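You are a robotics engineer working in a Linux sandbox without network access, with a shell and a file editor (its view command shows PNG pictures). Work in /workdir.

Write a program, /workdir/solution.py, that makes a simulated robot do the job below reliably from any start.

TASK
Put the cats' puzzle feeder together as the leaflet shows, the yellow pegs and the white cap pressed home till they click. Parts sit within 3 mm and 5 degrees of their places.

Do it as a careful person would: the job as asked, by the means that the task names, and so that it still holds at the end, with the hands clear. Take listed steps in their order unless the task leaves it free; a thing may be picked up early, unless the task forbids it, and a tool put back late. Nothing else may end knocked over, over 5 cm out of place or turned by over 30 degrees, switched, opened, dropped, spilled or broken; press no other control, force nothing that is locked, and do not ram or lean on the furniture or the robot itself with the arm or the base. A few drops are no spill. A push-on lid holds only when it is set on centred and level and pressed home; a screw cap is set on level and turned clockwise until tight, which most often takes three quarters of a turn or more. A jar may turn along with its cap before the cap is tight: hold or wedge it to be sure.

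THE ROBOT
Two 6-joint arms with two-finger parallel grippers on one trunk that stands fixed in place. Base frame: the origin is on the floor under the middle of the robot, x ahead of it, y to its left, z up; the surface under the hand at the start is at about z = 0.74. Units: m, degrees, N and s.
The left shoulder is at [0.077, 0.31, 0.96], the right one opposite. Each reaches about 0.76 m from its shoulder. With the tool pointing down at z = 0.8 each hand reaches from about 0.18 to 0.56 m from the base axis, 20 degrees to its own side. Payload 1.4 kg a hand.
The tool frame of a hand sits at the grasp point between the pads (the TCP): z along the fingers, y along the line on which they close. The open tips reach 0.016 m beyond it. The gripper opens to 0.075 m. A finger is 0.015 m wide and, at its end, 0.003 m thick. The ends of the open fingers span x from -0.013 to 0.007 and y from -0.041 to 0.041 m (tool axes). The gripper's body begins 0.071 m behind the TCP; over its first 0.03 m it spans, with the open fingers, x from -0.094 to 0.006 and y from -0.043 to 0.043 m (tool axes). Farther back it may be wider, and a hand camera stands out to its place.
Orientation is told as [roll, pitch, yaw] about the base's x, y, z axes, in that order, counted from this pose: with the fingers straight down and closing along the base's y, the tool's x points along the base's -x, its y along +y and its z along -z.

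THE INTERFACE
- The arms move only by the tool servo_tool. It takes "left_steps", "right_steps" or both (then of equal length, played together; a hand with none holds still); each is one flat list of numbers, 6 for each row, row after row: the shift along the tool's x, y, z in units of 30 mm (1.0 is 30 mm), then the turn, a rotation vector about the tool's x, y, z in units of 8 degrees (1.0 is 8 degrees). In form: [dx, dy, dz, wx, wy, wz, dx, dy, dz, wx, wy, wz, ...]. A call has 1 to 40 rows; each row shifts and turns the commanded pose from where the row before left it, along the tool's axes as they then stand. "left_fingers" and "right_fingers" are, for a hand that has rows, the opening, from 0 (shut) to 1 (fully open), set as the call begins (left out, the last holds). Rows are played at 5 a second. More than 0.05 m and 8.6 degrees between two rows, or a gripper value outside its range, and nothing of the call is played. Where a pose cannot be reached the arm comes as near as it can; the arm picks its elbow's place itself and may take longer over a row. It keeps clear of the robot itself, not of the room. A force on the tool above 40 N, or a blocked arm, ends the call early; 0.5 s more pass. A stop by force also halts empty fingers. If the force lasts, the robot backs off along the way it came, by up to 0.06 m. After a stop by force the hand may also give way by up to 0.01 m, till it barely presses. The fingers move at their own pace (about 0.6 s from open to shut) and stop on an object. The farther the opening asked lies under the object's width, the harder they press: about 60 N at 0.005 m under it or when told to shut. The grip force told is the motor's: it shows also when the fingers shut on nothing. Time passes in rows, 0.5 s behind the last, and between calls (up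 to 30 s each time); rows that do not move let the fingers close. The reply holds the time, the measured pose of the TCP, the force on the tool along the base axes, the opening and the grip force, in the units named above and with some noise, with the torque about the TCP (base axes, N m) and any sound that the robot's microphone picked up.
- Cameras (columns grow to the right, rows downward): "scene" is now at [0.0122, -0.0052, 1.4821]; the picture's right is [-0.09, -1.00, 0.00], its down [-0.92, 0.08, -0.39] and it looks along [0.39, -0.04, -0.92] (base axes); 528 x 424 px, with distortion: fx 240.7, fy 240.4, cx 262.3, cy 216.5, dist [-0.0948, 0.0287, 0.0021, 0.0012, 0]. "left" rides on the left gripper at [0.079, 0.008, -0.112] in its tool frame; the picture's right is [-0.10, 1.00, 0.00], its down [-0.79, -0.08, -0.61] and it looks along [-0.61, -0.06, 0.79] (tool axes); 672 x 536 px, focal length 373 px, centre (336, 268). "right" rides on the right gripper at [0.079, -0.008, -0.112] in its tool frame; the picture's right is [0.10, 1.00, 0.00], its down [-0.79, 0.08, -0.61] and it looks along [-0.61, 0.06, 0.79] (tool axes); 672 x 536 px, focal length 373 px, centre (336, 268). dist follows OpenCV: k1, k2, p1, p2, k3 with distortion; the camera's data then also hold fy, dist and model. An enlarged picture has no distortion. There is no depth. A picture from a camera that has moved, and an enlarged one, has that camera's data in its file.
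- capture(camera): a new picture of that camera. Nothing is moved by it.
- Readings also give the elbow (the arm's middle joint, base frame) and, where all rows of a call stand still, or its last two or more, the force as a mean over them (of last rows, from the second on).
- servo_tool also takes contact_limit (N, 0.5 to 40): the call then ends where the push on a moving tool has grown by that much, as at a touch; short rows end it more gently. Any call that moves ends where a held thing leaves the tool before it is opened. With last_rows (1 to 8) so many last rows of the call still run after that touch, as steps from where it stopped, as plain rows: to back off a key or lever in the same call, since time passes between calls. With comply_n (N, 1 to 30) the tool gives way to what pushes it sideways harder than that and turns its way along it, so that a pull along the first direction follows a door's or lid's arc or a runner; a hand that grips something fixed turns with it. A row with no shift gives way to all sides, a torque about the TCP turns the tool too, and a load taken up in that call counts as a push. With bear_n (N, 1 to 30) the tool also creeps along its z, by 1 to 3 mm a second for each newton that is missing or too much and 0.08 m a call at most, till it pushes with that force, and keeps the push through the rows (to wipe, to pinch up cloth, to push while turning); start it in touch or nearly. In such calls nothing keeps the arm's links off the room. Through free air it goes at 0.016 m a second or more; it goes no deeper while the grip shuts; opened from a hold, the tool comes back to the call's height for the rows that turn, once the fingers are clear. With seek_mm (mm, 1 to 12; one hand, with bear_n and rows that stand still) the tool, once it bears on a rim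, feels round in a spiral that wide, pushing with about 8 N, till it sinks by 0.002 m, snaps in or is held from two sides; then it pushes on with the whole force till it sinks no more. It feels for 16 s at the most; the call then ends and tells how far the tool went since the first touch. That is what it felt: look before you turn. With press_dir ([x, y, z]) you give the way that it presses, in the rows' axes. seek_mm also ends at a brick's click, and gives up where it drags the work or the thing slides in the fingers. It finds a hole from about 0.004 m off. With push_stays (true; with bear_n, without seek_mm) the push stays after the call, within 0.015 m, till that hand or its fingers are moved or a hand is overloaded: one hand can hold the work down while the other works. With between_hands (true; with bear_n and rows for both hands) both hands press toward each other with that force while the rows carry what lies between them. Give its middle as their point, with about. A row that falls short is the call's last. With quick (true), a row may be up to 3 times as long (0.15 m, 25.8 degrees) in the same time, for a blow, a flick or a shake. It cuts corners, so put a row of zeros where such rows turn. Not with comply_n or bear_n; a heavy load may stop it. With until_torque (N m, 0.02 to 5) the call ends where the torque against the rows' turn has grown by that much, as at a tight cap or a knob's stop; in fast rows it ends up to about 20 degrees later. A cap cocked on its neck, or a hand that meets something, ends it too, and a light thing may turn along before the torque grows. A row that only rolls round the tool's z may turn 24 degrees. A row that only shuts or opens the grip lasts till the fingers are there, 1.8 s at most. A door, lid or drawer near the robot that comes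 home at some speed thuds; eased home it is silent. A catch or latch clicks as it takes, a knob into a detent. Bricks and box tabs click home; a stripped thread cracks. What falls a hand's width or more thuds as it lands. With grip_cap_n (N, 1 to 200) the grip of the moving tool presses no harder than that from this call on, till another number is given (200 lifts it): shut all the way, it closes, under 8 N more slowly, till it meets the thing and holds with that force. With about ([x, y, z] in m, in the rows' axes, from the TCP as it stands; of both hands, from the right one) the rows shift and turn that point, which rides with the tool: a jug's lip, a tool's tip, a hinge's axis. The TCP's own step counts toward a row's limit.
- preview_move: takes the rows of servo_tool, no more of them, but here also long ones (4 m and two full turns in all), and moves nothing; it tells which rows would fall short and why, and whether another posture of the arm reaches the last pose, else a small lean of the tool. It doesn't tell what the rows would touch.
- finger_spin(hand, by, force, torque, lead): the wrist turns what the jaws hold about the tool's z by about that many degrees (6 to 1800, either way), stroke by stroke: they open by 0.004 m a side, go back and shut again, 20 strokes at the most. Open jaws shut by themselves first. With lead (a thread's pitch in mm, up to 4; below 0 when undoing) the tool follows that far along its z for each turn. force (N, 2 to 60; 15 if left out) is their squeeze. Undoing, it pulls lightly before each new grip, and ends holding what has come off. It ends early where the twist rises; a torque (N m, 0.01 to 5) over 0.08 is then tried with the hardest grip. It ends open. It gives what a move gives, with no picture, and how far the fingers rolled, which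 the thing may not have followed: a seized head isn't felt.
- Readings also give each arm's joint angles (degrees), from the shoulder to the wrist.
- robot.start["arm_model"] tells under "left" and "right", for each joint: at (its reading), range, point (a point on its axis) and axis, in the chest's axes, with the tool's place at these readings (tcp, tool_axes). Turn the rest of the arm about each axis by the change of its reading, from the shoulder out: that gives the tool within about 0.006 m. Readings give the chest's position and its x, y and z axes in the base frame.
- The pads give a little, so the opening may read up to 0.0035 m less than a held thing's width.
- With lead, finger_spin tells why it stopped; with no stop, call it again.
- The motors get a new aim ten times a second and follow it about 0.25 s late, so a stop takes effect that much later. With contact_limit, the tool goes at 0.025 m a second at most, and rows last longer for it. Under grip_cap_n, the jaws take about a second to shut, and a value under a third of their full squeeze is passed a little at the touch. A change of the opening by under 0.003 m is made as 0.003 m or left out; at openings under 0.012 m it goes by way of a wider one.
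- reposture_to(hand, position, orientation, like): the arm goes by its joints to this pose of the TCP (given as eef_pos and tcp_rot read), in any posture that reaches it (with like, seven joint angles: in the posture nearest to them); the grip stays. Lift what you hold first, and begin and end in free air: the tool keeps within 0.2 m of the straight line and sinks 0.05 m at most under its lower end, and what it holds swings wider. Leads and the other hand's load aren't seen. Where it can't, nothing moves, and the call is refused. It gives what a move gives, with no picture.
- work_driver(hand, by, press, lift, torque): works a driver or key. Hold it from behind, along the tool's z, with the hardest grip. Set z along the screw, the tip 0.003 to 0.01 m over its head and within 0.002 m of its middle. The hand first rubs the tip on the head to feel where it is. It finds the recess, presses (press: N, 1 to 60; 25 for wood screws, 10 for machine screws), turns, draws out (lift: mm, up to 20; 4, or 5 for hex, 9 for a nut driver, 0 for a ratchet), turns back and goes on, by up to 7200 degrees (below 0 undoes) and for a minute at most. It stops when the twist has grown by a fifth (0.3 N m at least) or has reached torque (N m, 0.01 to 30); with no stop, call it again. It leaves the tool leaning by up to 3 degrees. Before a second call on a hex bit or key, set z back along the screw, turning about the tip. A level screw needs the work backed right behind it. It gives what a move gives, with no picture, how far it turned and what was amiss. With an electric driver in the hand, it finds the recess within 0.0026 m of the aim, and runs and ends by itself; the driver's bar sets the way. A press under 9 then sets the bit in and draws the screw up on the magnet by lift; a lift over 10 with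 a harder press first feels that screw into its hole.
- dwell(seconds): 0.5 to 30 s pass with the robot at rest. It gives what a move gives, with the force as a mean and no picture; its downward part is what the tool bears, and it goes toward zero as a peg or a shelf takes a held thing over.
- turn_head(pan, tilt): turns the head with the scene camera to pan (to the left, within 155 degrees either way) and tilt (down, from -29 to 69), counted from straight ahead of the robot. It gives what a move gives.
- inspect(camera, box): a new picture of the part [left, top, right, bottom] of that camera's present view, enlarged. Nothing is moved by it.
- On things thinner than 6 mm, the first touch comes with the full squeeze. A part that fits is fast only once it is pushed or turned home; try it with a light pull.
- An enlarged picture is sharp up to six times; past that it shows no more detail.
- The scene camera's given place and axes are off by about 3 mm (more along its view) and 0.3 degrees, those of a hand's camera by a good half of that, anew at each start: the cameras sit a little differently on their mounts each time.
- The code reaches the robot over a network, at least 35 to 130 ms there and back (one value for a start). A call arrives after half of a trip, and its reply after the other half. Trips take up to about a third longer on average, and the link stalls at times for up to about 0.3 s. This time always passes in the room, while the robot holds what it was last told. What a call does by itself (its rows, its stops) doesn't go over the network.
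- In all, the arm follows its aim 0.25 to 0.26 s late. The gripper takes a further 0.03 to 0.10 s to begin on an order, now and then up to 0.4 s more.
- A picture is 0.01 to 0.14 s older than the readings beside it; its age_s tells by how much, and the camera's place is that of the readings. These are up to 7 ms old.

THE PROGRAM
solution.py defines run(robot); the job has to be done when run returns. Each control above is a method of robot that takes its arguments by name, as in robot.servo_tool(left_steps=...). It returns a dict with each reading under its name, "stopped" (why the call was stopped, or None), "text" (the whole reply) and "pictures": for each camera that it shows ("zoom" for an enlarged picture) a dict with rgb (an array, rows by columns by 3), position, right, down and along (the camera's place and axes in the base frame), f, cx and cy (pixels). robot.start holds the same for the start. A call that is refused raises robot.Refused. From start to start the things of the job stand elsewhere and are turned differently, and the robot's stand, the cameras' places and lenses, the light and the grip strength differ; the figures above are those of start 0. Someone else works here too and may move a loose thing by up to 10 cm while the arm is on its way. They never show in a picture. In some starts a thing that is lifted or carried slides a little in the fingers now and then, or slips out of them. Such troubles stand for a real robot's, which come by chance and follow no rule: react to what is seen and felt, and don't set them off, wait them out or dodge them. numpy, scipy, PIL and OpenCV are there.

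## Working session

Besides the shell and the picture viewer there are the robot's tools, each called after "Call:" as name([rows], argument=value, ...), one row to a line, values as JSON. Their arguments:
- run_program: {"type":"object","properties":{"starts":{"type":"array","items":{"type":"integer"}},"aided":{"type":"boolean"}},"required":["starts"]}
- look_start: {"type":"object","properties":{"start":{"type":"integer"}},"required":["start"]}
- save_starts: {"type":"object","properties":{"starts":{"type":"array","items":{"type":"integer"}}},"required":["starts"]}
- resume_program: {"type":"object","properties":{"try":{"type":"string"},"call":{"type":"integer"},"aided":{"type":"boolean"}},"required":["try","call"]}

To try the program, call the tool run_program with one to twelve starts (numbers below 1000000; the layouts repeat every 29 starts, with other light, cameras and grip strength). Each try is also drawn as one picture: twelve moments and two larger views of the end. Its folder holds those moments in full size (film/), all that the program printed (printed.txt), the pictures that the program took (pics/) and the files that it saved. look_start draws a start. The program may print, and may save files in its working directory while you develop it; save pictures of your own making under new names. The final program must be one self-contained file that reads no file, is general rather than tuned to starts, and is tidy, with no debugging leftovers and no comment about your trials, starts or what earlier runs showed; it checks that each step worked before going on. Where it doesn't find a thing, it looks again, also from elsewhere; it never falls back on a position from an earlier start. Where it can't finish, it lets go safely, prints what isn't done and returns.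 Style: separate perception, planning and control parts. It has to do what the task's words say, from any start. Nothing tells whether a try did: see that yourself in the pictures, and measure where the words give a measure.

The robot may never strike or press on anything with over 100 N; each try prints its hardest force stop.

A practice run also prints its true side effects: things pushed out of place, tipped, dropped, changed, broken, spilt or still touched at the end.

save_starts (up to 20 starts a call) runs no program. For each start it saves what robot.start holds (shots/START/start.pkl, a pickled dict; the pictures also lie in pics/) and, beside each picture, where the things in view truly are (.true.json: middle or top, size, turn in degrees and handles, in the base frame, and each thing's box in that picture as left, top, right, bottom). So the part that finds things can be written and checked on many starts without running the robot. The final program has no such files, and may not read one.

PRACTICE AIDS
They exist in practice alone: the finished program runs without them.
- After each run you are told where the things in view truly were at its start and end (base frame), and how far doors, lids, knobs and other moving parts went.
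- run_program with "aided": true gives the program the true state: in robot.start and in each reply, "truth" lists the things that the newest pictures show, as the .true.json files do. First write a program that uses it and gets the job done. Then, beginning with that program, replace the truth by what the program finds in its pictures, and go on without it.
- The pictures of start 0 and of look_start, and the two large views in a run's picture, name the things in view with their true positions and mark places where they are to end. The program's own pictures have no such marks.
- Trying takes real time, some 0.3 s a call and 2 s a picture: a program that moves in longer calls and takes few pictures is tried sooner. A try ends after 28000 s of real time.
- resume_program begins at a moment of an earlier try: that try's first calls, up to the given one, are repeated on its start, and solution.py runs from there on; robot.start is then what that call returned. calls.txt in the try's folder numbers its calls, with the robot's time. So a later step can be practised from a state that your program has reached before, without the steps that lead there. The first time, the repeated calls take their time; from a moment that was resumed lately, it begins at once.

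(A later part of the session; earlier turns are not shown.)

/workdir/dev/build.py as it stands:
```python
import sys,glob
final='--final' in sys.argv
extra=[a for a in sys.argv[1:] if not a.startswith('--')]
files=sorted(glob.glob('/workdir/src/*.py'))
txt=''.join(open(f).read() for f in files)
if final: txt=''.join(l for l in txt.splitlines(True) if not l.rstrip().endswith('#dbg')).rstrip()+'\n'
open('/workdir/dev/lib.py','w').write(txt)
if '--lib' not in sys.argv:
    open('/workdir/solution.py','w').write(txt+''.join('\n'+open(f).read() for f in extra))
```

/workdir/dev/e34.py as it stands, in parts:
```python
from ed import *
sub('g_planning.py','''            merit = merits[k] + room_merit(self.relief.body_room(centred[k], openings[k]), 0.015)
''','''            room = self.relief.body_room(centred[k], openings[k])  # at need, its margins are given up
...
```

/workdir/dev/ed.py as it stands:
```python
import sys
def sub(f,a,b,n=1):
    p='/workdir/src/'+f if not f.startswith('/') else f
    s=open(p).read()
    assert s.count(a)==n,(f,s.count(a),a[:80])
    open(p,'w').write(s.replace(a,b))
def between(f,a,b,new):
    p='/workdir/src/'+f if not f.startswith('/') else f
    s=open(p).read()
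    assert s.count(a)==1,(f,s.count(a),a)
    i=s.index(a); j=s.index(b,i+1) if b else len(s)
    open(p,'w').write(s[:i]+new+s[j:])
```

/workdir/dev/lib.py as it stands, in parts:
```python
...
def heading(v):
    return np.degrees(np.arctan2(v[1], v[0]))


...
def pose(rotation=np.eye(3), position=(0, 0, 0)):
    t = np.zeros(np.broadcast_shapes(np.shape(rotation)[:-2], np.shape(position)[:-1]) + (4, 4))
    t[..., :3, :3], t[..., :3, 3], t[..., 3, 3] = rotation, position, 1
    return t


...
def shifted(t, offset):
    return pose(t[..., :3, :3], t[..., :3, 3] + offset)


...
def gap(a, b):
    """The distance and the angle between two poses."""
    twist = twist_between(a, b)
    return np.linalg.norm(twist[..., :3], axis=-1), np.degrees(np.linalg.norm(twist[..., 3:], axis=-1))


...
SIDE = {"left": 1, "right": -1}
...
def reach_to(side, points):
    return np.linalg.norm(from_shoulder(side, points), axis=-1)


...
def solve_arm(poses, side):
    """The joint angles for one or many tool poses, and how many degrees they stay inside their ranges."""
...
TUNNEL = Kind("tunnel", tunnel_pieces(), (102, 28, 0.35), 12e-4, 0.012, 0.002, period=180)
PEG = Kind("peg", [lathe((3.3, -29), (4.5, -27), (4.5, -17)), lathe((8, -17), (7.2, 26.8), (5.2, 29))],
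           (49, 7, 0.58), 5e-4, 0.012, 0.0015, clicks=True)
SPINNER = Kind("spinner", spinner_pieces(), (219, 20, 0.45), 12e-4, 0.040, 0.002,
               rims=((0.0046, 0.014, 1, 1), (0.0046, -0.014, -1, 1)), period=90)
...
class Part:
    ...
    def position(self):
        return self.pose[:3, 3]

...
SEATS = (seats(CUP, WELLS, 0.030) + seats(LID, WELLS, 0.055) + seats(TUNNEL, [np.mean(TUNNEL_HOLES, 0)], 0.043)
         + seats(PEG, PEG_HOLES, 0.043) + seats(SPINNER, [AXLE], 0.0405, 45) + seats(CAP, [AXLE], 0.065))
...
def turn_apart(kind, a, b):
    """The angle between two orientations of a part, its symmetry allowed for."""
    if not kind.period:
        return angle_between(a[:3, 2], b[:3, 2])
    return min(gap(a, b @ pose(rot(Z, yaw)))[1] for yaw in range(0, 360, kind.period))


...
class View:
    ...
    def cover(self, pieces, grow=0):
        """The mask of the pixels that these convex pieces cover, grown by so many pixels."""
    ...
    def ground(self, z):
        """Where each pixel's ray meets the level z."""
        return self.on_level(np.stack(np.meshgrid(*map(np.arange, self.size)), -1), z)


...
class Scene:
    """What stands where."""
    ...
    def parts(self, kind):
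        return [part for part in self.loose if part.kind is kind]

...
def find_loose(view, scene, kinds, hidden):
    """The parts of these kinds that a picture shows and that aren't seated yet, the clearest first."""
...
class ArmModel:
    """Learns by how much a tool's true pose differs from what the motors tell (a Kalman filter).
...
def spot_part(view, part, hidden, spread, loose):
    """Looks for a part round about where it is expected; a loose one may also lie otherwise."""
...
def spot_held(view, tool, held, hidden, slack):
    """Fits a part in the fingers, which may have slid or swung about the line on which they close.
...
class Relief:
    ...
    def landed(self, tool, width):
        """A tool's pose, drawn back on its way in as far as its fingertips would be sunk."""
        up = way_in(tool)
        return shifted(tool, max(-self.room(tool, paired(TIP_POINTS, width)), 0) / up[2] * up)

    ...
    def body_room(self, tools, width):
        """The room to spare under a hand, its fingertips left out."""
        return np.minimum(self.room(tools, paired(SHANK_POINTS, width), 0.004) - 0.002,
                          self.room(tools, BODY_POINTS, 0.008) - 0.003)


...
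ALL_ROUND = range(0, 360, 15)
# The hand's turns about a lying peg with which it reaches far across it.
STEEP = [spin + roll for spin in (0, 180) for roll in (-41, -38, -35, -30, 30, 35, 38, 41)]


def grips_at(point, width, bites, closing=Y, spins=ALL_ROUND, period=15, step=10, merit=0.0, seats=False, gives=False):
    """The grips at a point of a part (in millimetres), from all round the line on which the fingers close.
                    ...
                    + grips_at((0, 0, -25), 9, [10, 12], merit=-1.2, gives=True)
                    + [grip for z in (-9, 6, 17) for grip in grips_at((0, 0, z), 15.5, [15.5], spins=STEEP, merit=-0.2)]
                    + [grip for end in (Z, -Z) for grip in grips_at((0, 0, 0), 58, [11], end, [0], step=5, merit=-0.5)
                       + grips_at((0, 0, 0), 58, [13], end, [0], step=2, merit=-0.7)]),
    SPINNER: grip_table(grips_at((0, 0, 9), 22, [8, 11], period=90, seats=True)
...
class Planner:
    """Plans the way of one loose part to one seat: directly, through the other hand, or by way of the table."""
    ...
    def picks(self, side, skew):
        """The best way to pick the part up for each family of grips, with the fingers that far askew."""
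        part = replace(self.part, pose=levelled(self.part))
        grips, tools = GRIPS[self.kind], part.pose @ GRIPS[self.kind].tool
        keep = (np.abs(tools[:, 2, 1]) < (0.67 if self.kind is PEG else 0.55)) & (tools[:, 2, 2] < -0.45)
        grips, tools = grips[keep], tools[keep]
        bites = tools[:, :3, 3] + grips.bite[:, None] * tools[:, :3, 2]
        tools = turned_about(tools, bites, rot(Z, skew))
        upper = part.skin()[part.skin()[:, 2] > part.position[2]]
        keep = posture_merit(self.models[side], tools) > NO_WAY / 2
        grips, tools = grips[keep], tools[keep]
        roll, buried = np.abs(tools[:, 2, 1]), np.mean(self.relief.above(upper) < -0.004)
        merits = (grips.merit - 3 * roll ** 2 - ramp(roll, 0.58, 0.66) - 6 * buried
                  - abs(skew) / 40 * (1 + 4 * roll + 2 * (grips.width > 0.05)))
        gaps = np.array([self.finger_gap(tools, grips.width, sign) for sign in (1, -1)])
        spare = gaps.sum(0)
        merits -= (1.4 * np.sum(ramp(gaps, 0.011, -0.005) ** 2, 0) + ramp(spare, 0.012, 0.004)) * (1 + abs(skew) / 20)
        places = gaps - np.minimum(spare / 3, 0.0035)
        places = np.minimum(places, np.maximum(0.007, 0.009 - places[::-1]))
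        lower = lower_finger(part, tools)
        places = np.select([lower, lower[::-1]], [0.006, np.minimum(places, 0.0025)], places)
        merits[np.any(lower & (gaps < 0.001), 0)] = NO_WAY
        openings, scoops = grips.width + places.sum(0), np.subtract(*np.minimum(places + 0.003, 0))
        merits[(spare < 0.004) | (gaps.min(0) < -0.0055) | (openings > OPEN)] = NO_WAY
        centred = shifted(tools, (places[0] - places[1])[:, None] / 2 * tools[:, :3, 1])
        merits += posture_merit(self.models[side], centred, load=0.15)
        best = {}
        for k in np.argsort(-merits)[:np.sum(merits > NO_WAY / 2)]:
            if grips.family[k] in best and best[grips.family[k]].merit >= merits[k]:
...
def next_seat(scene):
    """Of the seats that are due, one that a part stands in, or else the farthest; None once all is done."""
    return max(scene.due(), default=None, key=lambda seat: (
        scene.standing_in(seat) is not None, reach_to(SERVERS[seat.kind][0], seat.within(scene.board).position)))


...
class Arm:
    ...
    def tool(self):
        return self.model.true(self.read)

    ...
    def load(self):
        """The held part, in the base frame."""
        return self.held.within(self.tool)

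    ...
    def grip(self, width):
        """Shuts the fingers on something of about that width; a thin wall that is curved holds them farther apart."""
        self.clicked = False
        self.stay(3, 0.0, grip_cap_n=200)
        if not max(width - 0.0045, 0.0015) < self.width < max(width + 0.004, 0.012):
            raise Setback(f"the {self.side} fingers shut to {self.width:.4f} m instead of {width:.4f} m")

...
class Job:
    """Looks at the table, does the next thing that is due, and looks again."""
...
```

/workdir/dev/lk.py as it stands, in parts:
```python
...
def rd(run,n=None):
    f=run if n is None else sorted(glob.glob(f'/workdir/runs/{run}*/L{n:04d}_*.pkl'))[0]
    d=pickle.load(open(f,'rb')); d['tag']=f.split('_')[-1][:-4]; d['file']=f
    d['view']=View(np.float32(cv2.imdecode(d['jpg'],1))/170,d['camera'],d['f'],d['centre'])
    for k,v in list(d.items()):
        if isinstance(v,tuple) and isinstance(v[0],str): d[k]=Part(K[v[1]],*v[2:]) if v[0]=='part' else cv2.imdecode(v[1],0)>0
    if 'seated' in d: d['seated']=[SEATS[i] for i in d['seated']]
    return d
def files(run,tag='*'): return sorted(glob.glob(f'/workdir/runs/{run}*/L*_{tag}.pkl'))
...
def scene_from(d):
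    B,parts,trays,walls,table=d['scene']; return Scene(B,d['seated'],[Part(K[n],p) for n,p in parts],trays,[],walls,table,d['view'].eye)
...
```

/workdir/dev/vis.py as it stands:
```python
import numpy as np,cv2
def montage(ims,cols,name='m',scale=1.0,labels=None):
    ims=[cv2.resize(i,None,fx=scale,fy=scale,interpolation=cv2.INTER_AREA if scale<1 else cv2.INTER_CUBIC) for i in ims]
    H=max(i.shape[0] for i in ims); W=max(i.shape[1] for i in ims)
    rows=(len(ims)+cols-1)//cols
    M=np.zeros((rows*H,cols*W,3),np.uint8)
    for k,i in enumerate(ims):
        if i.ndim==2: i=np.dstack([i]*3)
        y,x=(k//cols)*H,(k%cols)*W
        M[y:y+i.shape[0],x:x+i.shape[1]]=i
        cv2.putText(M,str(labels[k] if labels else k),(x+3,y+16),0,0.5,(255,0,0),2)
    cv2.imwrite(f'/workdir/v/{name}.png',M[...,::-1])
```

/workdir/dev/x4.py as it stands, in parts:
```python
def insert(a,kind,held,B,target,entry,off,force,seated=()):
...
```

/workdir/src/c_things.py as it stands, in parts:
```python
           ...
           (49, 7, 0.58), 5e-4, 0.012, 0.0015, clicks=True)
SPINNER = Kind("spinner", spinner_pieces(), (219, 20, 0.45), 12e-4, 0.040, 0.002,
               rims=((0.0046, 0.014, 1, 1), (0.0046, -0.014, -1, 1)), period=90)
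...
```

```bash
cd /workdir/dev && cat > t4.py <<'E'
from lk import *
import lib
LE=(.45,.3,.26)
def both(f):
    out=[]
    for least in LE:
        lib.SPINNER.colour=(219,20,least); out.append(f())
    return out
mode=sys.argv[1]
runs=sorted(os.path.basename(r) for k in ('046','047','048','052') for r in glob.glob(f'/workdir/runs/{k}_start*'))
if mode=='s':
    S=[]
    for r in runs:
        fs=files(r,'survey')
        for f in (fs[0],fs[len(fs)//2]):
            d=rd(f); sc=scene_from(d); v=d['view']
            res=both(lambda:find_loose(v,replace(sc,loose=[]),[SPINNER],v.cover([])))
            old=[p for p in sc.loose if p.kind is SPINNER]
            if len({len(x) for x in res})>1 or any(gap(x[0].pose,res[0][0].pose)[0]>.002 or turn_apart(SPINNER,x[0].pose,res[0][0].pose)>4 for x in res if x):
                print(f[-40:],[[(round(p.tilt),round(float(p.score),2),(p.position*1000).round().tolist()) for p in x] for x in res],flush=True)
            if all(res): S.append([x[0].score for x in res])
    print(len(S),np.mean(S,0),np.min(S,0))
else:
    S={'part':[],'held':[]}
    for r in runs:
        for tag in S:
            for f in [f for f in files(r,tag) if pickle.load(open(f,'rb'))[tag][1]=='spinner'][:4]:
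                d=rd(f); v=d['view']
                if tag=='part': res=both(lambda:spot_part(v,d['part'],d['hidden'],d['spread'],True))
                else: res=both(lambda:spot_held(v,d['tool'],d['held'],d['hidden'],d['slack']))
                S[tag].append([p.score for p in res])
                if any(gap(p.pose,res[0].pose)[0]>.0012 or turn_apart(SPINNER,p.pose,res[0].pose)>3 for p in res):
                    print(f[-40:],[(round(float(p.score),2),round(gap(p.pose,res[0].pose)[0]*1000,1),round(turn_apart(SPINNER,p.pose,res[0].pose))) for p in res],flush=True)
    for tag in S: print(tag,len(S[tag]),np.mean(S[tag],0),np.percentile(S[tag],5,axis=0),np.min(S[tag],0))
E
(OMP_NUM_THREADS=1 timeout 560 python3 t4.py s > /tmp/s.txt 2>&1 &  OMP_NUM_THREADS=1 timeout 560 python3 t4.py p > /tmp/p.txt 2>&1; wait); cut -c1-230 /tmp/s.txt | tail -20; tail -20 /tmp/p.txt
```

```text
96 [0.89789836 0.9286973  0.93030836] [0.83178985 0.87902073 0.88109476]
orkdir/runs/052_start2925/L0766_part.pkl [(0.42, np.float64(0.0), 0), (0.76, np.float64(2.5), 161), (0.79, np.float64(2.5), 161)]
orkdir/runs/052_start2925/L0781_part.pkl [(0.24, np.float64(0.0), 0), (0.78, np.float64(0.7), 160), (0.81, np.float64(0.7), 160)]
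orkdir/runs/052_start2925/L0795_part.pkl [(0.48, np.float64(0.0), 0), (0.71, np.float64(4.4), 154), (0.76, np.float64(4.3), 154)]
part 188 [0.80751864 0.89732399 0.91333428] [0.70146375 0.78696417 0.80536063] [0.23751533 0.71384727 0.7575749 ]
held 188 [0.93344793 0.93561458 0.9362036 ] [0.89552433 0.89952137 0.90244704] [0.85514383 0.88743266 0.88509471]
```

```bash
cd /workdir && sed -i 's/spinner_pieces(), (219, 20, 0.45)/spinner_pieces(), (219, 20, 0.27)/' src/c_things.py && python3 dev/build.py --lib >/dev/null; sed -n 10,82p src/f_hands.py; grep -n "LEAST_ELBOW\|STEADY_ELBOW =\|STRAIGHT_ELBOW =" src/b_robot.py; grep -n "model" dev/dbg.py | cut -c1-200; grep -E "^(6[0-4][0-9]|5[5-9][0-9]) .*(errors|MODEL)" runs/052_start2915/log.txt | tail -3
```

```text
class ArmModel:
    """Learns by how much a tool's true pose differs from what the motors tell (a Kalman filter).

    The unknowns are offsets of the joints, the tool and the arm's base, the joints' sag and play under the links'
    weight, and a remainder that holds only near the place where it was measured.
    """
    LASTING = np.r_[[0.04] * 6, [0.003] * 3, [0.02] * 3, [0.004] * 3, [0.02] * 3, 0.003, 0.003, 0.01, 0.01, [0.01] * 3]
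    LOCAL = np.r_[[0.0015] * 3, [0.005] * 3]
    LOCAL_REACH = 0.15
    MASSES = np.array([1.4, 1.0, 0.45, 0.4, 0.6])

    def __init__(self, side):
        self.side = side
        self.state = np.zeros(len(self.LASTING) + 6)
        self.covariance = np.diag(np.r_[self.LASTING, self.LOCAL] ** 2)
        self.measured_at = np.eye(4)

    def design(self, read):
        """The tool's twist for each unknown."""
        points, axes, _ = arm_frames(solve_arm(read, self.side)[0], self.side)
        joints = np.swapaxes(np.concatenate([np.cross(axes, read[..., None, :3, 3] - points), axes], -1), -1, -2)
        middles = np.stack([points[..., 1:3, :].mean(-2), points[..., 2:4, :].mean(-2), points[..., 3, :],
                            points[..., 4, :], apply(read, (-0.04, 0, -0.11))], -2)
        borne = np.triu(np.tile(self.MASSES, (5, 1)))  # the masses that each joint bears
        moments = borne @ middles - borne.sum(1, keepdims=True) * points[..., 1:, :]
        torques = np.sum(np.cross(moments, -9.8 * Z) * axes[..., 1:, :], -1)[..., None, :]
        tool, plain = np.zeros(joints.shape), np.broadcast_to(np.eye(6), joints.shape)
        tool[..., :3, :3] = tool[..., 3:, 3:] = read[..., :3, :3]
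        return np.concatenate([joints, tool, plain, joints[..., 1:5] * torques[..., :4],
                               joints[..., 3:] * np.tanh(torques[..., 2:] / 0.05), plain], -1)

    def fading(self, read):
        """The share of each unknown that holds at a pose: the remainder fades away from where it was measured."""
        distance, angle = gap(read, self.measured_at)
        kept = np.exp(-((distance + 0.002 * angle) / self.LOCAL_REACH) ** 2 / 2)
        return np.where(np.arange(len(self.state)) < len(self.LASTING), 1.0, kept[..., None])

    def belief(self, read):
        """The state and its covariance at a pose."""
        fading = self.fading(read)
        fresh = np.diag(np.r_[0 * self.LASTING, (1.08 - fading[-1] ** 2) * self.LOCAL ** 2])
        return fading * self.state, self.covariance * np.outer(fading, fading) + fresh

    def true(self, read):
        return nudged(read, (self.design(read) @ (self.fading(read) * self.state)[..., None])[..., 0])

    def read(self, true, rounds=3):
        """What the motors tell when the tool is at that pose."""
        read = true
        for _ in range(rounds):
            read = nudged(read, twist_between(self.true(read), true))
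        return read

    def spread(self, read, origin):
        """The covariance of the tool's twist about an origin."""
        design = about(read[:3, 3], origin) @ self.design(read)
        return design @ self.belief(read)[1] @ design.T

    def learn(self, read, expected, seen, spread, remaining):
        """Takes in that the hand's camera saw a thing elsewhere than expected.

        spread and remaining are the covariances of that difference before and after the fit.
        """
        state, covariance = self.belief(read)
        design, believed = self.design(read), self.true(read)
        implied = expected @ inverse(seen) @ believed
        change = about(read[:3, 3], expected[:3, 3])
        gain = covariance @ (change @ design).T @ np.linalg.inv(spread)
        self.state = state + gain @ change @ (twist_between(read, implied) - design @ state)
        self.covariance = covariance - gain @ (spread - remaining) @ gain.T
        self.measured_at = read


10:STRAIGHT_ELBOW = FOREARM_BEND + 8  # the elbow is kept this far from its stretched position
11:STEADY_ELBOW = 38  # when it is straighter than this, the arm swings for a while after a move
12:LEAST_ELBOW = 26  # when it is straighter than this, the joints' friction reads as a great force and stops the arm
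```

```bash
cd /workdir/dev && cat > t5.py <<'E'
from lk import *
import lib
d=rd('052_start2915',644); sc=scene_from(d)
models={s:ArmModel(s) for s in SIDE}
peg=sc.parts(PEG)[0]; seat=next_seat(sc); p0=peg.pose.copy()
print(heading(peg.pose[:3,2]),peg.position)
for out in (-.004,0,.004,.008):
    peg.pose=shifted(p0,out*np.array([.96,-.29,0]))
    pl=Planner(sc,peg,seat,models)
    for skew in (0,-9,9,-18,18,-35,35):
        ps=sorted(pl.picks('right',skew),key=lambda p:-p.merit)
        for end in (0,1):
          for p in [p for p in ps if (p.grip.width>.05)==end][:1]:
            q,m=solve_arm(p.tool,'right')
            print(out,skew,round(p.merit,2),p.grip.family,'q',q.round().tolist(),'m',round(m),'roll',round(abs(p.tool[2,1]),2))
E
python3 t5.py; sed -n 1,12p ../src/b_robot.py
```

```text
-107.92786409602621 [ 0.725311   -0.50272371  0.74749908]
-0.004 0 -3.96 (0, 0, 17, 0, 9, 0, 15.5, -80, 8) q [-17.0, 82.0, 32.0, 28.0, 10.0, 89.0] m 5 roll 0.62
-0.004 -9 -5.26 (0, 0, 6, 0, 9, 0, 15.5, -70, 8) q [-18.0, 80.0, 37.0, 23.0, 14.0, 82.0] m 8 roll 0.62
-0.004 9 -4.2 (0, 0, -9, 0, 9, 0, 15.5, 110, 8) q [-16.0, 81.0, 35.0, 25.0, -15.0, -85.0] m 7 roll 0.62
-0.004 -18 -6.25 (0, 0, 6, 0, 9, 0, 15.5, -70, 8) q [-16.0, 80.0, 37.0, 21.0, 7.0, 74.0] m 8 roll 0.62
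-0.004 18 -5.1 (0, 0, -9, 0, 9, 0, 15.5, 110, 8) q [-18.0, 80.0, 36.0, 22.0, -8.0, -76.0] m 7 roll 0.62
-0.004 35 -8.15 (0, 0, 6, 0, 9, 0, 15.5, -110, 0) q [-13.0, 81.0, 36.0, 28.0, -3.0, 116.0] m 2 roll 0.5
0 0 -4.42 (0, 0, -9, 0, 9, 0, 15.5, -90, 11) q [-12.0, 84.0, 31.0, 24.0, -4.0, 85.0] m 5 roll 0.66
0 -9 -4.97 (0, 0, -9, 0, 9, 0, 15.5, -80, 11) q [-13.0, 82.0, 35.0, 22.0, 1.0, 79.0] m 6 roll 0.66
0 9 -4.64 (0, 0, -9, 0, 9, 0, 15.5, 110, 8) q [-16.0, 83.0, 30.0, 27.0, -15.0, -85.0] m 4 roll 0.62
0 -18 -5.27 (0, 0, -9, 0, 9, 0, 15.5, -70, 8) q [-14.0, 83.0, 31.0, 24.0, 6.0, 73.0] m 5 roll 0.62
0 18 -5.24 (0, 0, -9, 0, 9, 0, 15.5, 110, 8) q [-18.0, 83.0, 31.0, 25.0, -8.0, -76.0] m 5 roll 0.62
0.004 0 -4.18 (0, 0, -9, 0, 9, 0, 15.5, -80, 11) q [-15.0, 82.0, 35.0, 22.0, 8.0, 87.0] m 6 roll 0.66
0.004 -9 -5.57 (0, 0, -9, 0, 9, 0, 15.5, -80, 11) q [-13.0, 85.0, 29.0, 24.0, 1.0, 79.0] m 4 roll 0.66
0.004 9 -4.87 (0, 0, -9, 0, 9, 0, 15.5, -90, 11) q [-13.0, 82.0, 35.0, 22.0, 3.0, 93.0] m 7 roll 0.66
0.004 -18 -7.11 (0, 0, 6, 0, 9, 0, 15.5, 90, 11) q [-18.0, 80.0, 39.0, 22.0, -11.0, -104.0] m 9 roll 0.66
0.004 18 -5.77 (0, 0, -9, 0, 9, 0, 15.5, -90, 11) q [-15.0, 80.0, 38.0, 22.0, 10.0, 102.0] m 8 roll 0.66
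0.004 -35 -8.2 (0, 0, 6, 0, 9, 0, 15.5, 60, 0) q [-24.0, 83.0, 37.0, 20.0, 13.0, -116.0] m 2 roll 0.5
0.004 35 -8.44 (0, 0, -9, 0, 9, 0, 15.5, -100, 8) q [-16.0, 80.0, 38.0, 24.0, 11.0, 116.0] m 2 roll 0.62
0.008 0 -4.46 (0, 0, -9, 0, 9, 0, 15.5, 100, 11) q [-17.0, 84.0, 29.0, 26.0, -10.0, -91.0] m 4 roll 0.66
0.008 -9 -5.28 (0, 0, 17, 0, 9, 0, 15.5, 90, 11) q [-21.0, 84.0, 31.0, 24.0, -4.0, -95.0] m 5 roll 0.66
0.008 9 -5.28 (0, 0, 6, 0, 9, 0, 15.5, -90, 11) q [-15.0, 84.0, 31.0, 24.0, 4.0, 94.0] m 5 roll 0.66
0.008 -18 -6.24 (0, 0, -9, 0, 9, 0, 15.5, 90, 11) q [-16.0, 82.0, 34.0, 24.0, -12.0, -105.0] m 6 roll 0.66
0.008 18 -5.9 (0, 0, -9, 0, 9, 0, 15.5, -90, 11) q [-15.0, 83.0, 33.0, 24.0, 10.0, 102.0] m 6 roll 0.66
0.008 35 -8.57 (0, 0, -9, 0, 9, 0, 15.5, -100, 8) q [-16.0, 83.0, 33.0, 27.0, 11.0, 116.0] m 2 roll 0.62
# ======================================================================================================================
# Models: the robot
# ======================================================================================================================

SIDE = {"left": 1, "right": -1}
DOWN = np.diag([-1.0, 1.0, -1.0])  # the tool's axes with the fingers straight down
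SHOULDER_OUT, UPPER_ARM, FOREARM, FOREARM_BEND, WRIST = 0.02, 0.264, 0.2522, 13.76, 0.074
WRIST_TO_TCP = np.array([0.044, 0.0, 0.1664])
JOINT_RANGE = np.array([[-110, 110], [-88, 118], [2, 175], [-88, 88], [-88, 88], [-118, 118]], float)
STRAIGHT_ELBOW = FOREARM_BEND + 8  # the elbow is kept this far from its stretched position
STEADY_ELBOW = 38  # when it is straighter than this, the arm swings for a while after a move
LEAST_ELBOW = 26  # when it is straighter than this, the joints' friction reads as a great force and stops the arm
```

```bash
cd /workdir && cat > solution.py <<'E'
import cv2, numpy as np
from scipy.spatial.transform import Rotation as R
def run(robot):
    ims=[]
    rot=R.from_euler('xyz',[-39.8,-2.1,89.5],degrees=True).as_matrix()@np.diag([-1,1,-1.])
    down=(-rot[2]).tolist()
    def show(r):
        print(r['right_eef_pos'],r['right_grip_width'],r['stopped'])
        ims.append(robot.inspect(camera="right",box=[250,150,470,350])["pictures"]["zoom"]["rgb"])
    show(robot.dwell(seconds=0.5))
    for w in (0.0205,0.017):
        show(robot.servo_tool(right_steps=[0]*30,right_fingers=w/.075,grip_cap_n=6,bear_n=5,press_dir=down))
    show(robot.servo_tool(right_steps=[0]*18,right_fingers=0.0,grip_cap_n=6))
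    show(robot.servo_tool(right_steps=[0]*18,right_fingers=0.0,grip_cap_n=200))
    show(robot.servo_tool(right_steps=[*(-.3*np.array(down)),0,0,0]*6))
    im=np.hstack(ims)
    cv2.imwrite("/".join(["seq.png"]),cv2.cvtColor(cv2.resize(im,None,fx=1600/im.shape[1],fy=1600/im.shape[1],interpolation=cv2.INTER_AREA),cv2.COLOR_RGB2BGR))
E
```

```text
(no output)
```

Call:
resume_program(try="052_start2915", call=653)

```text
start 2915: the program ran to its end; ended at 739 s after 12 calls; force stops 0; side effects: none; picture: runs/054_start2915/film.png
truly, at the start (base frame, m): puzzle board middle [0.501, -0.063, 0.773], turned -150.0 degrees; treat cup middle [0.478, 0.17, 0.764], turned 100.0 degrees; cup lid middle [0.326, 0.282, 0.754], turned 180.0 degrees; treat cup middle [0.525, 0.364, 0.758], turned 84.0 degrees; cup lid middle [0.589, 0.223, 0.76], turned -87.0 degrees; treat cup middle [0.628, 0.362, 0.758], turned -110.0 degrees; cup lid middle [0.566, 0.289, 0.76], turned 8.0 degrees; paw tunnel middle [0.678, -0.423, 0.777], turned -49.0 degrees; paddle spinner middle [0.576, -0.483, 0.76], turned 102.0 degrees; puzzle peg middle [0.407, -0.353, 0.747], turned 165.0 degrees; puzzle peg middle [0.482, -0.531, 0.753], turned 13.0 degrees; puzzle peg middle [0.602, -0.39, 0.777], turned 2.0 degrees; puzzle peg middle [0.725, -0.501, 0.748], turned -17.0 degrees; axle cap middle [0.37, -0.471, 0.749], turned 133.0 degrees; spinner board middle [0.573, -0.443, 0.75], turned -88.0 degrees; cup board middle [0.58, 0.225, 0.743], turned -90.0 degrees
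truly, at the end (base frame, m): puzzle board middle [0.389, -0.028, 0.773], turned -178.0 degrees; treat cup middle [0.301, -0.086, 0.77], turned 62.0 degrees; cup lid middle [0.3, -0.086, 0.795], turned 132.0 degrees; treat cup middle [0.392, -0.082, 0.77], turned 63.0 degrees; cup lid middle [0.481, -0.081, 0.795], turned -126.0 degrees; treat cup middle [0.482, -0.081, 0.77], turned -176.0 degrees; cup lid middle [0.391, -0.082, 0.795], turned -8.0 degrees; paw tunnel middle [0.488, 0.022, 0.784], turned 2.0 degrees; paddle spinner middle [0.575, -0.483, 0.76], turned 102.0 degrees; puzzle peg middle [0.365, -0.007, 0.783], turned -63.0 degrees; puzzle peg middle [0.415, 0.047, 0.783], turned -23.0 degrees; puzzle peg middle [0.417, -0.005, 0.783], turned 53.0 degrees; puzzle peg middle [0.763, -0.514, 0.748], turned -24.0 degrees; axle cap middle [0.37, -0.471, 0.749], turned 133.0 degrees; spinner board middle [0.573, -0.443, 0.75], turned -88.0 degrees; kraft card bundle middle [0.9, -0.46, 0.757], turned -88.0 degrees
[0.7203, -0.4974, 0.7546] 0.0244 None
[0.7232, -0.498, 0.7532] 0.0212 None
[0.7256, -0.4985, 0.7516] 0.0183 None
[0.7255, -0.4989, 0.746] 0.0003 None
[0.7255, -0.4989, 0.746] 0.0003 None
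[0.7161, -0.4966, 0.7739] 0.0003 None
```

View /workdir/runs/054_start2915/seq.png

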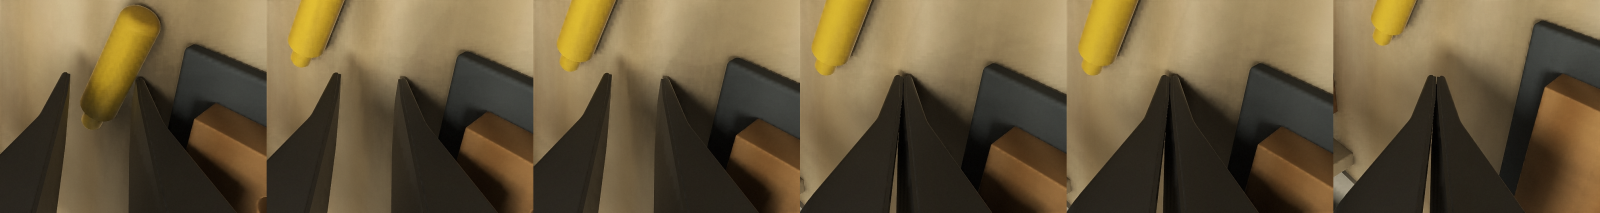

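```bash
cd /workdir && cat > solution.py <<'E'
import cv2, numpy as np
from scipy.spatial.transform import Rotation as R
def run(robot):
    ims=[]
    rot=R.from_euler('xyz',[-39.8,-2.1,89.5],degrees=True).as_matrix()@np.diag([-1,1,-1.])
    down=(-rot[2]).tolist()
    def show(r):
        print(r['right_eef_pos'],r['right_grip_width'],r['stopped'])
        ims.append(robot.inspect(camera="right",box=[250,150,470,350])["pictures"]["zoom"]["rgb"])
    def rows(v,n): return [*(rot.T@np.array(v)/30/n),0,0,0]*n
    show(robot.dwell(seconds=0.5))
    show(robot.servo_tool(right_steps=rows((-4,0,-2),2)+[0]*12))
    show(robot.servo_tool(right_steps=[0]*18,right_fingers=0.0,grip_cap_n=6))
    show(robot.servo_tool(right_steps=[0]*18,right_fingers=0.0,grip_cap_n=200))
    show(robot.servo_tool(right_steps=rows((-20,0,50),6)))
    im=np.hstack(ims)
    cv2.imwrite("seq.png",cv2.cvtColor(cv2.resize(im,None,fx=1500/im.shape[1],fy=1500/im.shape[1],interpolation=cv2.INTER_AREA),cv2.COLOR_RGB2BGR))
E
```

```text
(no output)
```

Call:
resume_program(try="052_start2915", call=653)

```text
start 2915: the program ran to its end; ended at 738 s after 10 calls; force stops 0; side effects: none; picture: runs/055_start2915/film.png
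truly, at the start (base frame, m): puzzle board middle [0.501, -0.063, 0.773], turned -150.0 degrees; treat cup middle [0.478, 0.17, 0.764], turned 100.0 degrees; cup lid middle [0.326, 0.282, 0.754], turned 180.0 degrees; treat cup middle [0.525, 0.364, 0.758], turned 84.0 degrees; cup lid middle [0.589, 0.223, 0.76], turned -87.0 degrees; treat cup middle [0.628, 0.362, 0.758], turned -110.0 degrees; cup lid middle [0.566, 0.289, 0.76], turned 8.0 degrees; paw tunnel middle [0.678, -0.423, 0.777], turned -49.0 degrees; paddle spinner middle [0.576, -0.483, 0.76], turned 102.0 degrees; puzzle peg middle [0.407, -0.353, 0.747], turned 165.0 degrees; puzzle peg middle [0.482, -0.531, 0.753], turned 13.0 degrees; puzzle peg middle [0.602, -0.39, 0.777], turned 2.0 degrees; puzzle peg middle [0.725, -0.501, 0.748], turned -17.0 degrees; axle cap middle [0.37, -0.471, 0.749], turned 133.0 degrees; spinner board middle [0.573, -0.443, 0.75], turned -88.0 degrees; cup board middle [0.58, 0.225, 0.743], turned -90.0 degrees
truly, at the end (base frame, m): puzzle board middle [0.389, -0.028, 0.773], turned -178.0 degrees; treat cup middle [0.301, -0.086, 0.77], turned 62.0 degrees; cup lid middle [0.3, -0.086, 0.795], turned 132.0 degrees; treat cup middle [0.392, -0.082, 0.77], turned 63.0 degrees; cup lid middle [0.481, -0.081, 0.795], turned -126.0 degrees; treat cup middle [0.482, -0.081, 0.77], turned -176.0 degrees; cup lid middle [0.391, -0.082, 0.795], turned -8.0 degrees; paw tunnel middle [0.488, 0.022, 0.784], turned 2.0 degrees; paddle spinner middle [0.575, -0.483, 0.76], turned 102.0 degrees; puzzle peg middle [0.365, -0.007, 0.783], turned -63.0 degrees; puzzle peg middle [0.415, 0.047, 0.783], turned -23.0 degrees; puzzle peg middle [0.417, -0.005, 0.783], turned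 53.0 degrees; puzzle peg middle [0.768, -0.516, 0.748], turned -23.0 degrees; axle cap middle [0.37, -0.471, 0.749], turned 133.0 degrees; spinner board middle [0.573, -0.443, 0.75], turned -88.0 degrees; kraft card bundle middle [0.9, -0.46, 0.757], turned -88.0 degrees
[0.7203, -0.4974, 0.7546] 0.0244 None
[0.7203, -0.4979, 0.7545] 0.0244 None
[0.716, -0.4967, 0.7464] 0.0 None
[0.716, -0.4967, 0.7464] 0.0 None
[0.6938, -0.4963, 0.7844] 0.0 None
```

View /workdir/runs/055_start2915/seq.png

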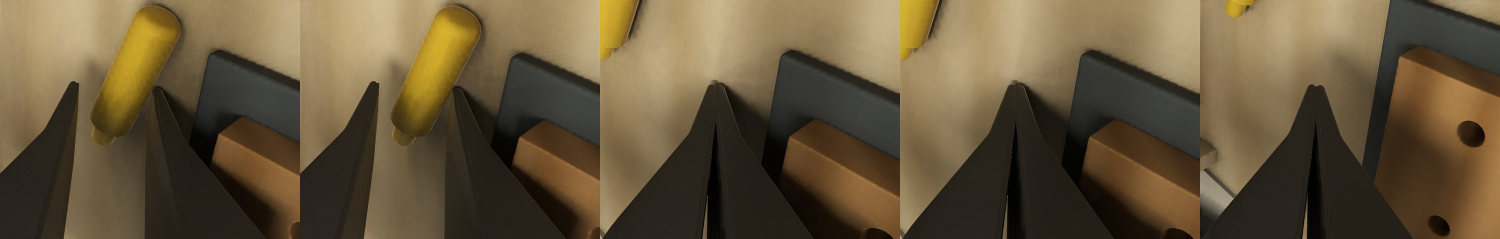

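```bash
cd /workdir && sed -i 's/rows((-4,0,-2),2)+\[0\]\*12/rows((-11,0,1),3)+[0]*18/; s/show(robot.servo_tool(right_steps=\[0\]\*18,right_fingers=0.0,grip_cap_n=6))/show(robot.servo_tool(right_steps=rows((5,0,-3),1)+[0]*12,right_fingers=0.0,grip_cap_n=6))/' solution.py && grep -n "rows((" solution.py; grep -n "^FINGER" -A6 src/b_robot.py
```

```text
12:    show(robot.servo_tool(right_steps=rows((-11,0,1),3)+[0]*18))
13:    show(robot.servo_tool(right_steps=rows((5,0,-3),1)+[0]*12,right_fingers=0.0,grip_cap_n=6))
15:    show(robot.servo_tool(right_steps=rows((-20,0,50),6)))
17:FINGER = np.array([[15.5, -4, 4, 0, 2], [13.8, -5.4, 7, 0, 2.5], [-12.5, -25, 7, 0, 7.2], [-33, -49, 7, 2.5, 15.6],
18-                   [-45, -63, 7, 2, 20], [-52, -95, 7, 2, 24], [-70, -96, 7, 2, 24]]) / 1000
19-
20-
21-def shoulder(side):
22-    return np.array([0.06, 0.3 * SIDE[side], 0.96])
23-
```

Call:
resume_program(try="052_start2915", call=653)

```text
start 2915: the program ran to its end; ended at 737 s after 10 calls; force stops 0; side effects: none; picture: runs/056_start2915/film.png
truly, at the start (base frame, m): puzzle board middle [0.501, -0.063, 0.773], turned -150.0 degrees; treat cup middle [0.478, 0.17, 0.764], turned 100.0 degrees; cup lid middle [0.326, 0.282, 0.754], turned 180.0 degrees; treat cup middle [0.525, 0.364, 0.758], turned 84.0 degrees; cup lid middle [0.589, 0.223, 0.76], turned -87.0 degrees; treat cup middle [0.628, 0.362, 0.758], turned -110.0 degrees; cup lid middle [0.566, 0.289, 0.76], turned 8.0 degrees; paw tunnel middle [0.678, -0.423, 0.777], turned -49.0 degrees; paddle spinner middle [0.576, -0.483, 0.76], turned 102.0 degrees; puzzle peg middle [0.407, -0.353, 0.747], turned 165.0 degrees; puzzle peg middle [0.482, -0.531, 0.753], turned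 13.0 degrees; puzzle peg middle [0.602, -0.39, 0.777], turned 2.0 degrees; puzzle peg middle [0.725, -0.501, 0.748], turned -17.0 degrees; axle cap middle [0.37, -0.471, 0.749], turned 133.0 degrees; spinner board middle [0.573, -0.443, 0.75], turned -88.0 degrees; cup board middle [0.58, 0.225, 0.743], turned -90.0 degrees
truly, at the end (base frame, m): puzzle board middle [0.389, -0.028, 0.773], turned -178.0 degrees; treat cup middle [0.301, -0.086, 0.77], turned 62.0 degrees; cup lid middle [0.3, -0.086, 0.795], turned 132.0 degrees; treat cup middle [0.392, -0.082, 0.77], turned 63.0 degrees; cup lid middle [0.481, -0.081, 0.795], turned -126.0 degrees; treat cup middle [0.482, -0.081, 0.77], turned -176.0 degrees; cup lid middle [0.391, -0.082, 0.795], turned -8.0 degrees; paw tunnel middle [0.488, 0.022, 0.784], turned 2.0 degrees; paddle spinner middle [0.575, -0.483, 0.76], turned 102.0 degrees; puzzle peg middle [0.365, -0.007, 0.783], turned -63.0 degrees; puzzle peg middle [0.415, 0.047, 0.783], turned -23.0 degrees; puzzle peg middle [0.417, -0.005, 0.783], turned 53.0 degrees; puzzle peg middle [0.789, -0.505, 0.748], turned 4.0 degrees; axle cap middle [0.37, -0.471, 0.749], turned 133.0 degrees; spinner board middle [0.573, -0.443, 0.75], turned -88.0 degrees; kraft card bundle middle [0.9, -0.46, 0.757], turned -88.0 degrees
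[0.7203, -0.4974, 0.7546] 0.0244 None
[0.7163, -0.4972, 0.7545] 0.0241 None
[0.7141, -0.4974, 0.7465] 0.0 None
[0.7138, -0.4971, 0.746] 0.0 None
[0.692, -0.4963, 0.7846] 0.0 None
```

View /workdir/runs/056_start2915/seq.png

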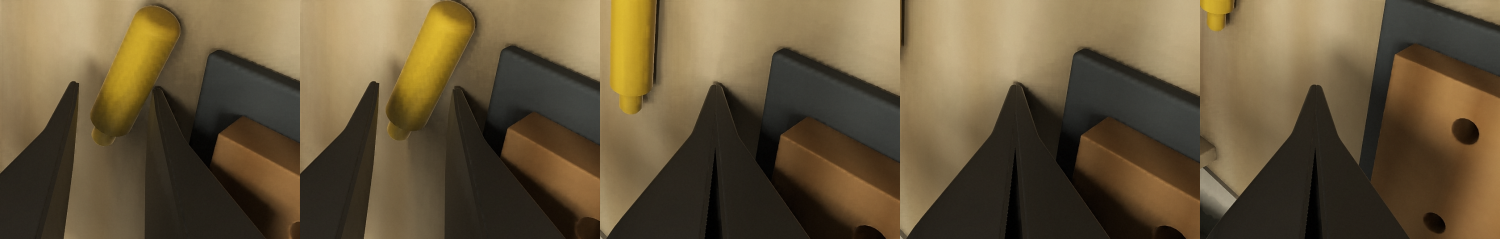

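```bash
cd /workdir && grep -l "Not seated" runs/0[345]*/printed.txt | while read f; do echo "$f: $(sort $f | uniq -c | sort -rn | head -2 | tr '\n' ';' | cut -c1-170)"; done | grep -v 051_; grep -c "can be reached\|doesn't reach" runs/04*/printed.txt runs/05*/printed.txt | grep -v ":0"; grep -h "PICK" runs/04[6-9]_*/log.txt runs/052_*/log.txt | awk '{for(i=1;i<=NF;i++) if($i=="merit") m=$(i+1); if(m<-3.2) print $3,$4,$5,$6,"t",$8,m,$12,$13,$14,$(NF-1),$NF}' | sort | head -50
```

```text
runs/042_start2018/printed.txt:      11 Setback: no peg is to be seen;      1 Setback: the right hand doesn't see the peg where it was;
runs/044_start2067/printed.txt:       9 Setback: no peg can be reached;      1 Setback: the right fingers shut to 0.0000 m instead of 0.0155 m;
runs/052_start2915/printed.txt:      10 Setback: no peg is to be seen;      1 Setback: the right fingers shut to 0.0000 m instead of 0.0155 m;
runs/042_start2014/printed.txt:2
runs/042_start2018/printed.txt:1
runs/044_start2067/printed.txt:9
runs/049_start2159/printed.txt:2
peg [724.2 -498.1 747.8] t 90.38 -4.66 r0.68 tilt42 spin87 w16+8 scoop0
peg [725.3 -502.7 747.5] t 90.41 -6.67 r0.68 tilt41 spin102 w16+8 scoop0
peg [727.6 -498.1 747.5] t 90.36 -6.12 r0.68 tilt42 spin89 w16+8 scoop0
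```

```bash
cd /workdir && python3 - <<'E'
import sys; sys.path.insert(0,'dev')
from ed import *
sub('g_planning.py','''# The hand's turns about a lying peg with which it reaches far across it.
STEEP = [spin + roll for spin in (0, 180) for roll in (-41, -38, -35, -30, 30, 35, 38, 41)]
''','''# The hand's turns about a lying peg with which it reaches far across it; a finger fits farther under its thin pin.
STEEP = [spin + sign * roll for spin in (0, 180) for sign in (1, -1) for roll in (30, 35, 38, 41)]
STEEPER = [spin + sign * roll for spin in (0, 180) for sign in (1, -1) for roll in (41, 44, 47, 50)]
''')
sub('g_planning.py','''spins=STEEP, merit=-0.2)]
''','''spins=STEEP, merit=-0.2)]
                    + grips_at((0, 0, -27), 9, [14], spins=STEEPER, merit=-0.6)
''')
sub('g_planning.py','''        keep = (np.abs(tools[:, 2, 1]) < (0.67 if self.kind is PEG else 0.55)) & (tools[:, 2, 2] < -0.45)
''','''        most_roll = np.where(grips.width < 0.01, 0.78, 0.67) if self.kind is PEG else 0.55
        keep = (np.abs(tools[:, 2, 1]) < most_roll) & (tools[:, 2, 2] < -0.45)
''')
sub('g_planning.py','''[0.006, np.minimum(places, 0.0025)], places)''','''[0.0025 + 0.225 * grips.width, np.minimum(places, 0.0025)], places)''')
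E
python3 dev/build.py --lib >/dev/null; cd dev; cat > t5.py <<'E'
from lk import *
import lib
for run,n in (('052_start2915',644),('048_start2161',922)):
  d=rd(run,n); sc=scene_from(d)
  models={s:ArmModel(s) for s in SIDE}
  peg=max(sc.parts(PEG),key=lambda p:p.position[0]); seat=next_seat(sc); p0=peg.pose.copy()
  for out in (0,.008,.012,.016,.02):
    peg.pose=shifted(p0,out*np.array([.96,-.29,0]))
    pl=Planner(sc,peg,seat,models)
    for skew in (0,18):
        ps=sorted(pl.picks('right',skew),key=lambda p:-p.merit)
        for end in (0,1):
          for p in [p for p in ps if (p.grip.width<.01)==end][:1]:
            q,m=solve_arm(p.tool,'right')
            print(out,skew,round(p.merit,2),p.grip.family,'q',np.int32(q).tolist(),'roll',round(np.degrees(np.arcsin(abs(p.tool[2,1])))),'room',round(1000*pl.relief.body_room(pl.ground.landed(p.tool,p.opening),p.opening)))
E
python3 t5.py
```

```text
0 0 -4.42 (0, 0, -9, 0, 9, 0, 15.5, -90, 11) q [-11, 83, 31, 24, -3, 84] roll 41 room 1
0 0 -4.11 (0, 0, -27, 0, 9, 0, 14, -70, 11) q [-16, 80, 37, 20, 19, 88] roll 41 room 2
0 18 -5.24 (0, 0, -9, 0, 9, 0, 15.5, 110, 8) q [-17, 82, 31, 24, -8, -76] roll 38 room 1
0 18 -5.33 (0, 0, -27, 0, 9, 0, 14, 120, 11) q [-12, 78, 44, 12, -20, -79] roll 41 room 3
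0.008 0 -4.46 (0, 0, -9, 0, 9, 0, 15.5, 100, 11) q [-17, 84, 29, 25, -10, -90] roll 41 room 2
0.008 0 -4.27 (0, 0, -27, 0, 9, 0, 14, -80, 14) q [-12, 81, 37, 16, 6, 86] roll 44 room 2
0.008 18 -5.9 (0, 0, -9, 0, 9, 0, 15.5, -90, 11) q [-15, 82, 33, 24, 10, 101] roll 41 room 1
0.008 18 -5.68 (0, 0, -27, 0, 9, 0, 14, 110, 14) q [-16, 80, 40, 12, -8, -78] roll 44 room 5
0.012 0 -4.16 (0, 0, -27, 0, 9, 0, 14, -80, 2) q [-12, 80, 42, 9, 6, 86] roll 47 room 4
0.012 18 -6.04 (0, 0, -9, 0, 9, 0, 15.5, -100, 11) q [-12, 84, 30, 22, -1, 99] roll 41 room 1
0.012 18 -5.85 (0, 0, -27, 0, 9, 0, 14, -90, 2) q [-13, 79, 44, 9, 10, 99] roll 47 room 5
0.016 0 -4.35 (0, 0, -27, 0, 9, 0, 14, -80, 2) q [-12, 82, 38, 11, 6, 86] roll 47 room 4
0.016 18 -5.97 (0, 0, -27, 0, 9, 0, 14, -90, 2) q [-14, 80, 41, 11, 10, 99] roll 47 room 5
0.02 0 -4.69 (0, 0, -27, 0, 9, 0, 14, -80, 2) q [-12, 84, 34, 14, 6, 86] roll 47 room 4
0.02 18 -6.19 (0, 0, -27, 0, 9, 0, 14, -90, 2) q [-14, 82, 37, 13, 10, 99] roll 47 room 5
0 0 -4.7 (0, 0, -9, 0, 9, 0, 15.5, -90, 11) q [-11, 84, 28, 25, -4, 84] roll 41 room 1
0 0 -4.04 (0, 0, -27, 0, 9, 0, 14, 100, 14) q [-14, 77, 44, 13, -12, -92] roll 44 room 2
0 18 -5.38 (0, 0, -9, 0, 9, 0, 15.5, 110, 8) q [-16, 83, 29, 25, -8, -76] roll 38 room 1
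0 18 -5.36 (0, 0, -27, 0, 9, 0, 14, 120, 11) q [-12, 78, 43, 13, -21, -80] roll 41 room 3
0.008 0 -4.88 (0, 0, 17, 0, 9, 0, 15.5, 100, 11) q [-19, 84, 28, 25, -9, -89] roll 41 room 1
0.008 0 -4.37 (0, 0, -27, 0, 9, 0, 14, -80, 14) q [-12, 82, 36, 16, 6, 85] roll 44 room 2
0.008 18 -6.02 (0, 0, -9, 0, 9, 0, 15.5, -90, 11) q [-14, 83, 31, 24, 9, 101] roll 41 room 1
0.008 18 -5.72 (0, 0, -27, 0, 9, 0, 14, 110, 14) q [-15, 80, 39, 12, -8, -79] roll 44 room 5
0.012 0 -4.2 (0, 0, -27, 0, 9, 0, 14, -80, 2) q [-12, 80, 41, 10, 6, 85] roll 47 room 4
0.012 18 -6.3 (0, 0, -9, 0, 9, 0, 15.5, -100, 11) q [-11, 85, 28, 23, -1, 98] roll 41 room 1
0.012 18 -5.87 (0, 0, -27, 0, 9, 0, 14, -90, 2) q [-13, 79, 43, 10, 9, 98] roll 47 room 5
0.016 0 -4.43 (0, 0, -27, 0, 9, 0, 14, -80, 2) q [-12, 82, 37, 12, 6, 85] roll 47 room 4
0.016 18 -6.02 (0, 0, -27, 0, 9, 0, 14, -90, 2) q [-13, 81, 40, 12, 9, 98] roll 47 room 5
0.02 0 -4.85 (0, 0, -27, 0, 9, 0, 14, -80, 2) q [-12, 85, 32, 15, 6, 85] roll 47 room 4
0.02 18 -6.28 (0, 0, -27, 0, 9, 0, 14, -90, 2) q [-13, 83, 35, 14, 10, 98] roll 47 room 5
```

```bash
cd /workdir && diff dev/dbg.py dev/dbg_t.py; sed -n '/^class Scene/,/^def still_seated/p' src/e_finding.py | grep -n -A8 "def due"; grep -n "^SEATS" -A6 src/c_things.py; cat dev/build.py | head -30
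```

```text
86a87,94
> _in=Insertion.__init__; _k=[0]
> def _i(s,*a):
>     _in(s,*a); _k[0]+=1
>     s.bias=0.0027*np.array([np.cos(_k[0]*2.1),np.sin(_k[0]*2.1),0]); log('BIAS',s.bias)
> Insertion.__init__=_i
> _ns=next_seat
> def next_seat(scene):
>     return None if len(scene.seated)>=3 else _ns(scene)
27:    def due(self):
28-        """The empty seats of the leaflet's first unfinished step."""
29-        empty = [seat for seat in SEATS if seat not in self.seated]
30-        return [seat for seat in empty if seat.kind is empty[0].kind]
31-
32-    def parts(self, kind):
33-        return [part for part in self.loose if part.kind is kind]
34-
35-    def corrected(self, part, seen, moved):
147:SEATS = (seats(CUP, WELLS, 0.030) + seats(LID, WELLS, 0.055) + seats(TUNNEL, [np.mean(TUNNEL_HOLES, 0)], 0.043)
148-         + seats(PEG, PEG_HOLES, 0.043) + seats(SPINNER, [AXLE], 0.0405, 45) + seats(CAP, [AXLE], 0.065))
149-
150-RACK_PLACES = seats(PEG, [(x, 0.052) for x in (-0.09, -0.03, 0.03, 0.09)], 0.037)  # in their tray's frame
151-
152-
153-def turn_apart(kind, a, b):
import sys,glob
final='--final' in sys.argv
extra=[a for a in sys.argv[1:] if not a.startswith('--')]
files=sorted(glob.glob('/workdir/src/*.py'))
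txt=''.join(open(f).read() for f in files)
if final: txt=''.join(l for l in txt.splitlines(True) if not l.rstrip().endswith('#dbg')).rstrip()+'\n'
open('/workdir/dev/lib.py','w').write(txt)
if '--lib' not in sys.argv:
    open('/workdir/solution.py','w').write(txt+''.join('\n'+open(f).read() for f in extra))
```

```bash
cd /workdir && cp dev/dbg.py dev/dbg_t.py && cat >> dev/dbg_t.py <<'E'
_ALL=SEATS
Scene.due=lambda s:(lambda e:[x for x in e if x.kind is e[0].kind])([x for x in SEATS if x not in s.seated and x.kind in (TUNNEL,PEG)])
Job.DRAGS=0
_ns=next_seat; _cp=choose_pick; _FAR=[0]
def next_seat(scene):
    far=[p for p in scene.parts(PEG) if reach_to('right',p.position)>0.655]
    return None if _FAR[0] and (not far or _FAR[0]>2) else _ns(scene)
def choose_pick(planners,failed):
    if planners and planners[0].kind is PEG:
        _FAR[0]+=1; planners=[max(planners,key=lambda p:reach_to('right',p.part.position))]
    return _cp(planners,failed)
E
sed -i 's/^Job.DRAGS=0$//' dev/dbg_t.py; python3 dev/build.py dev/dbg_t.py
```

```text
(no output)
```

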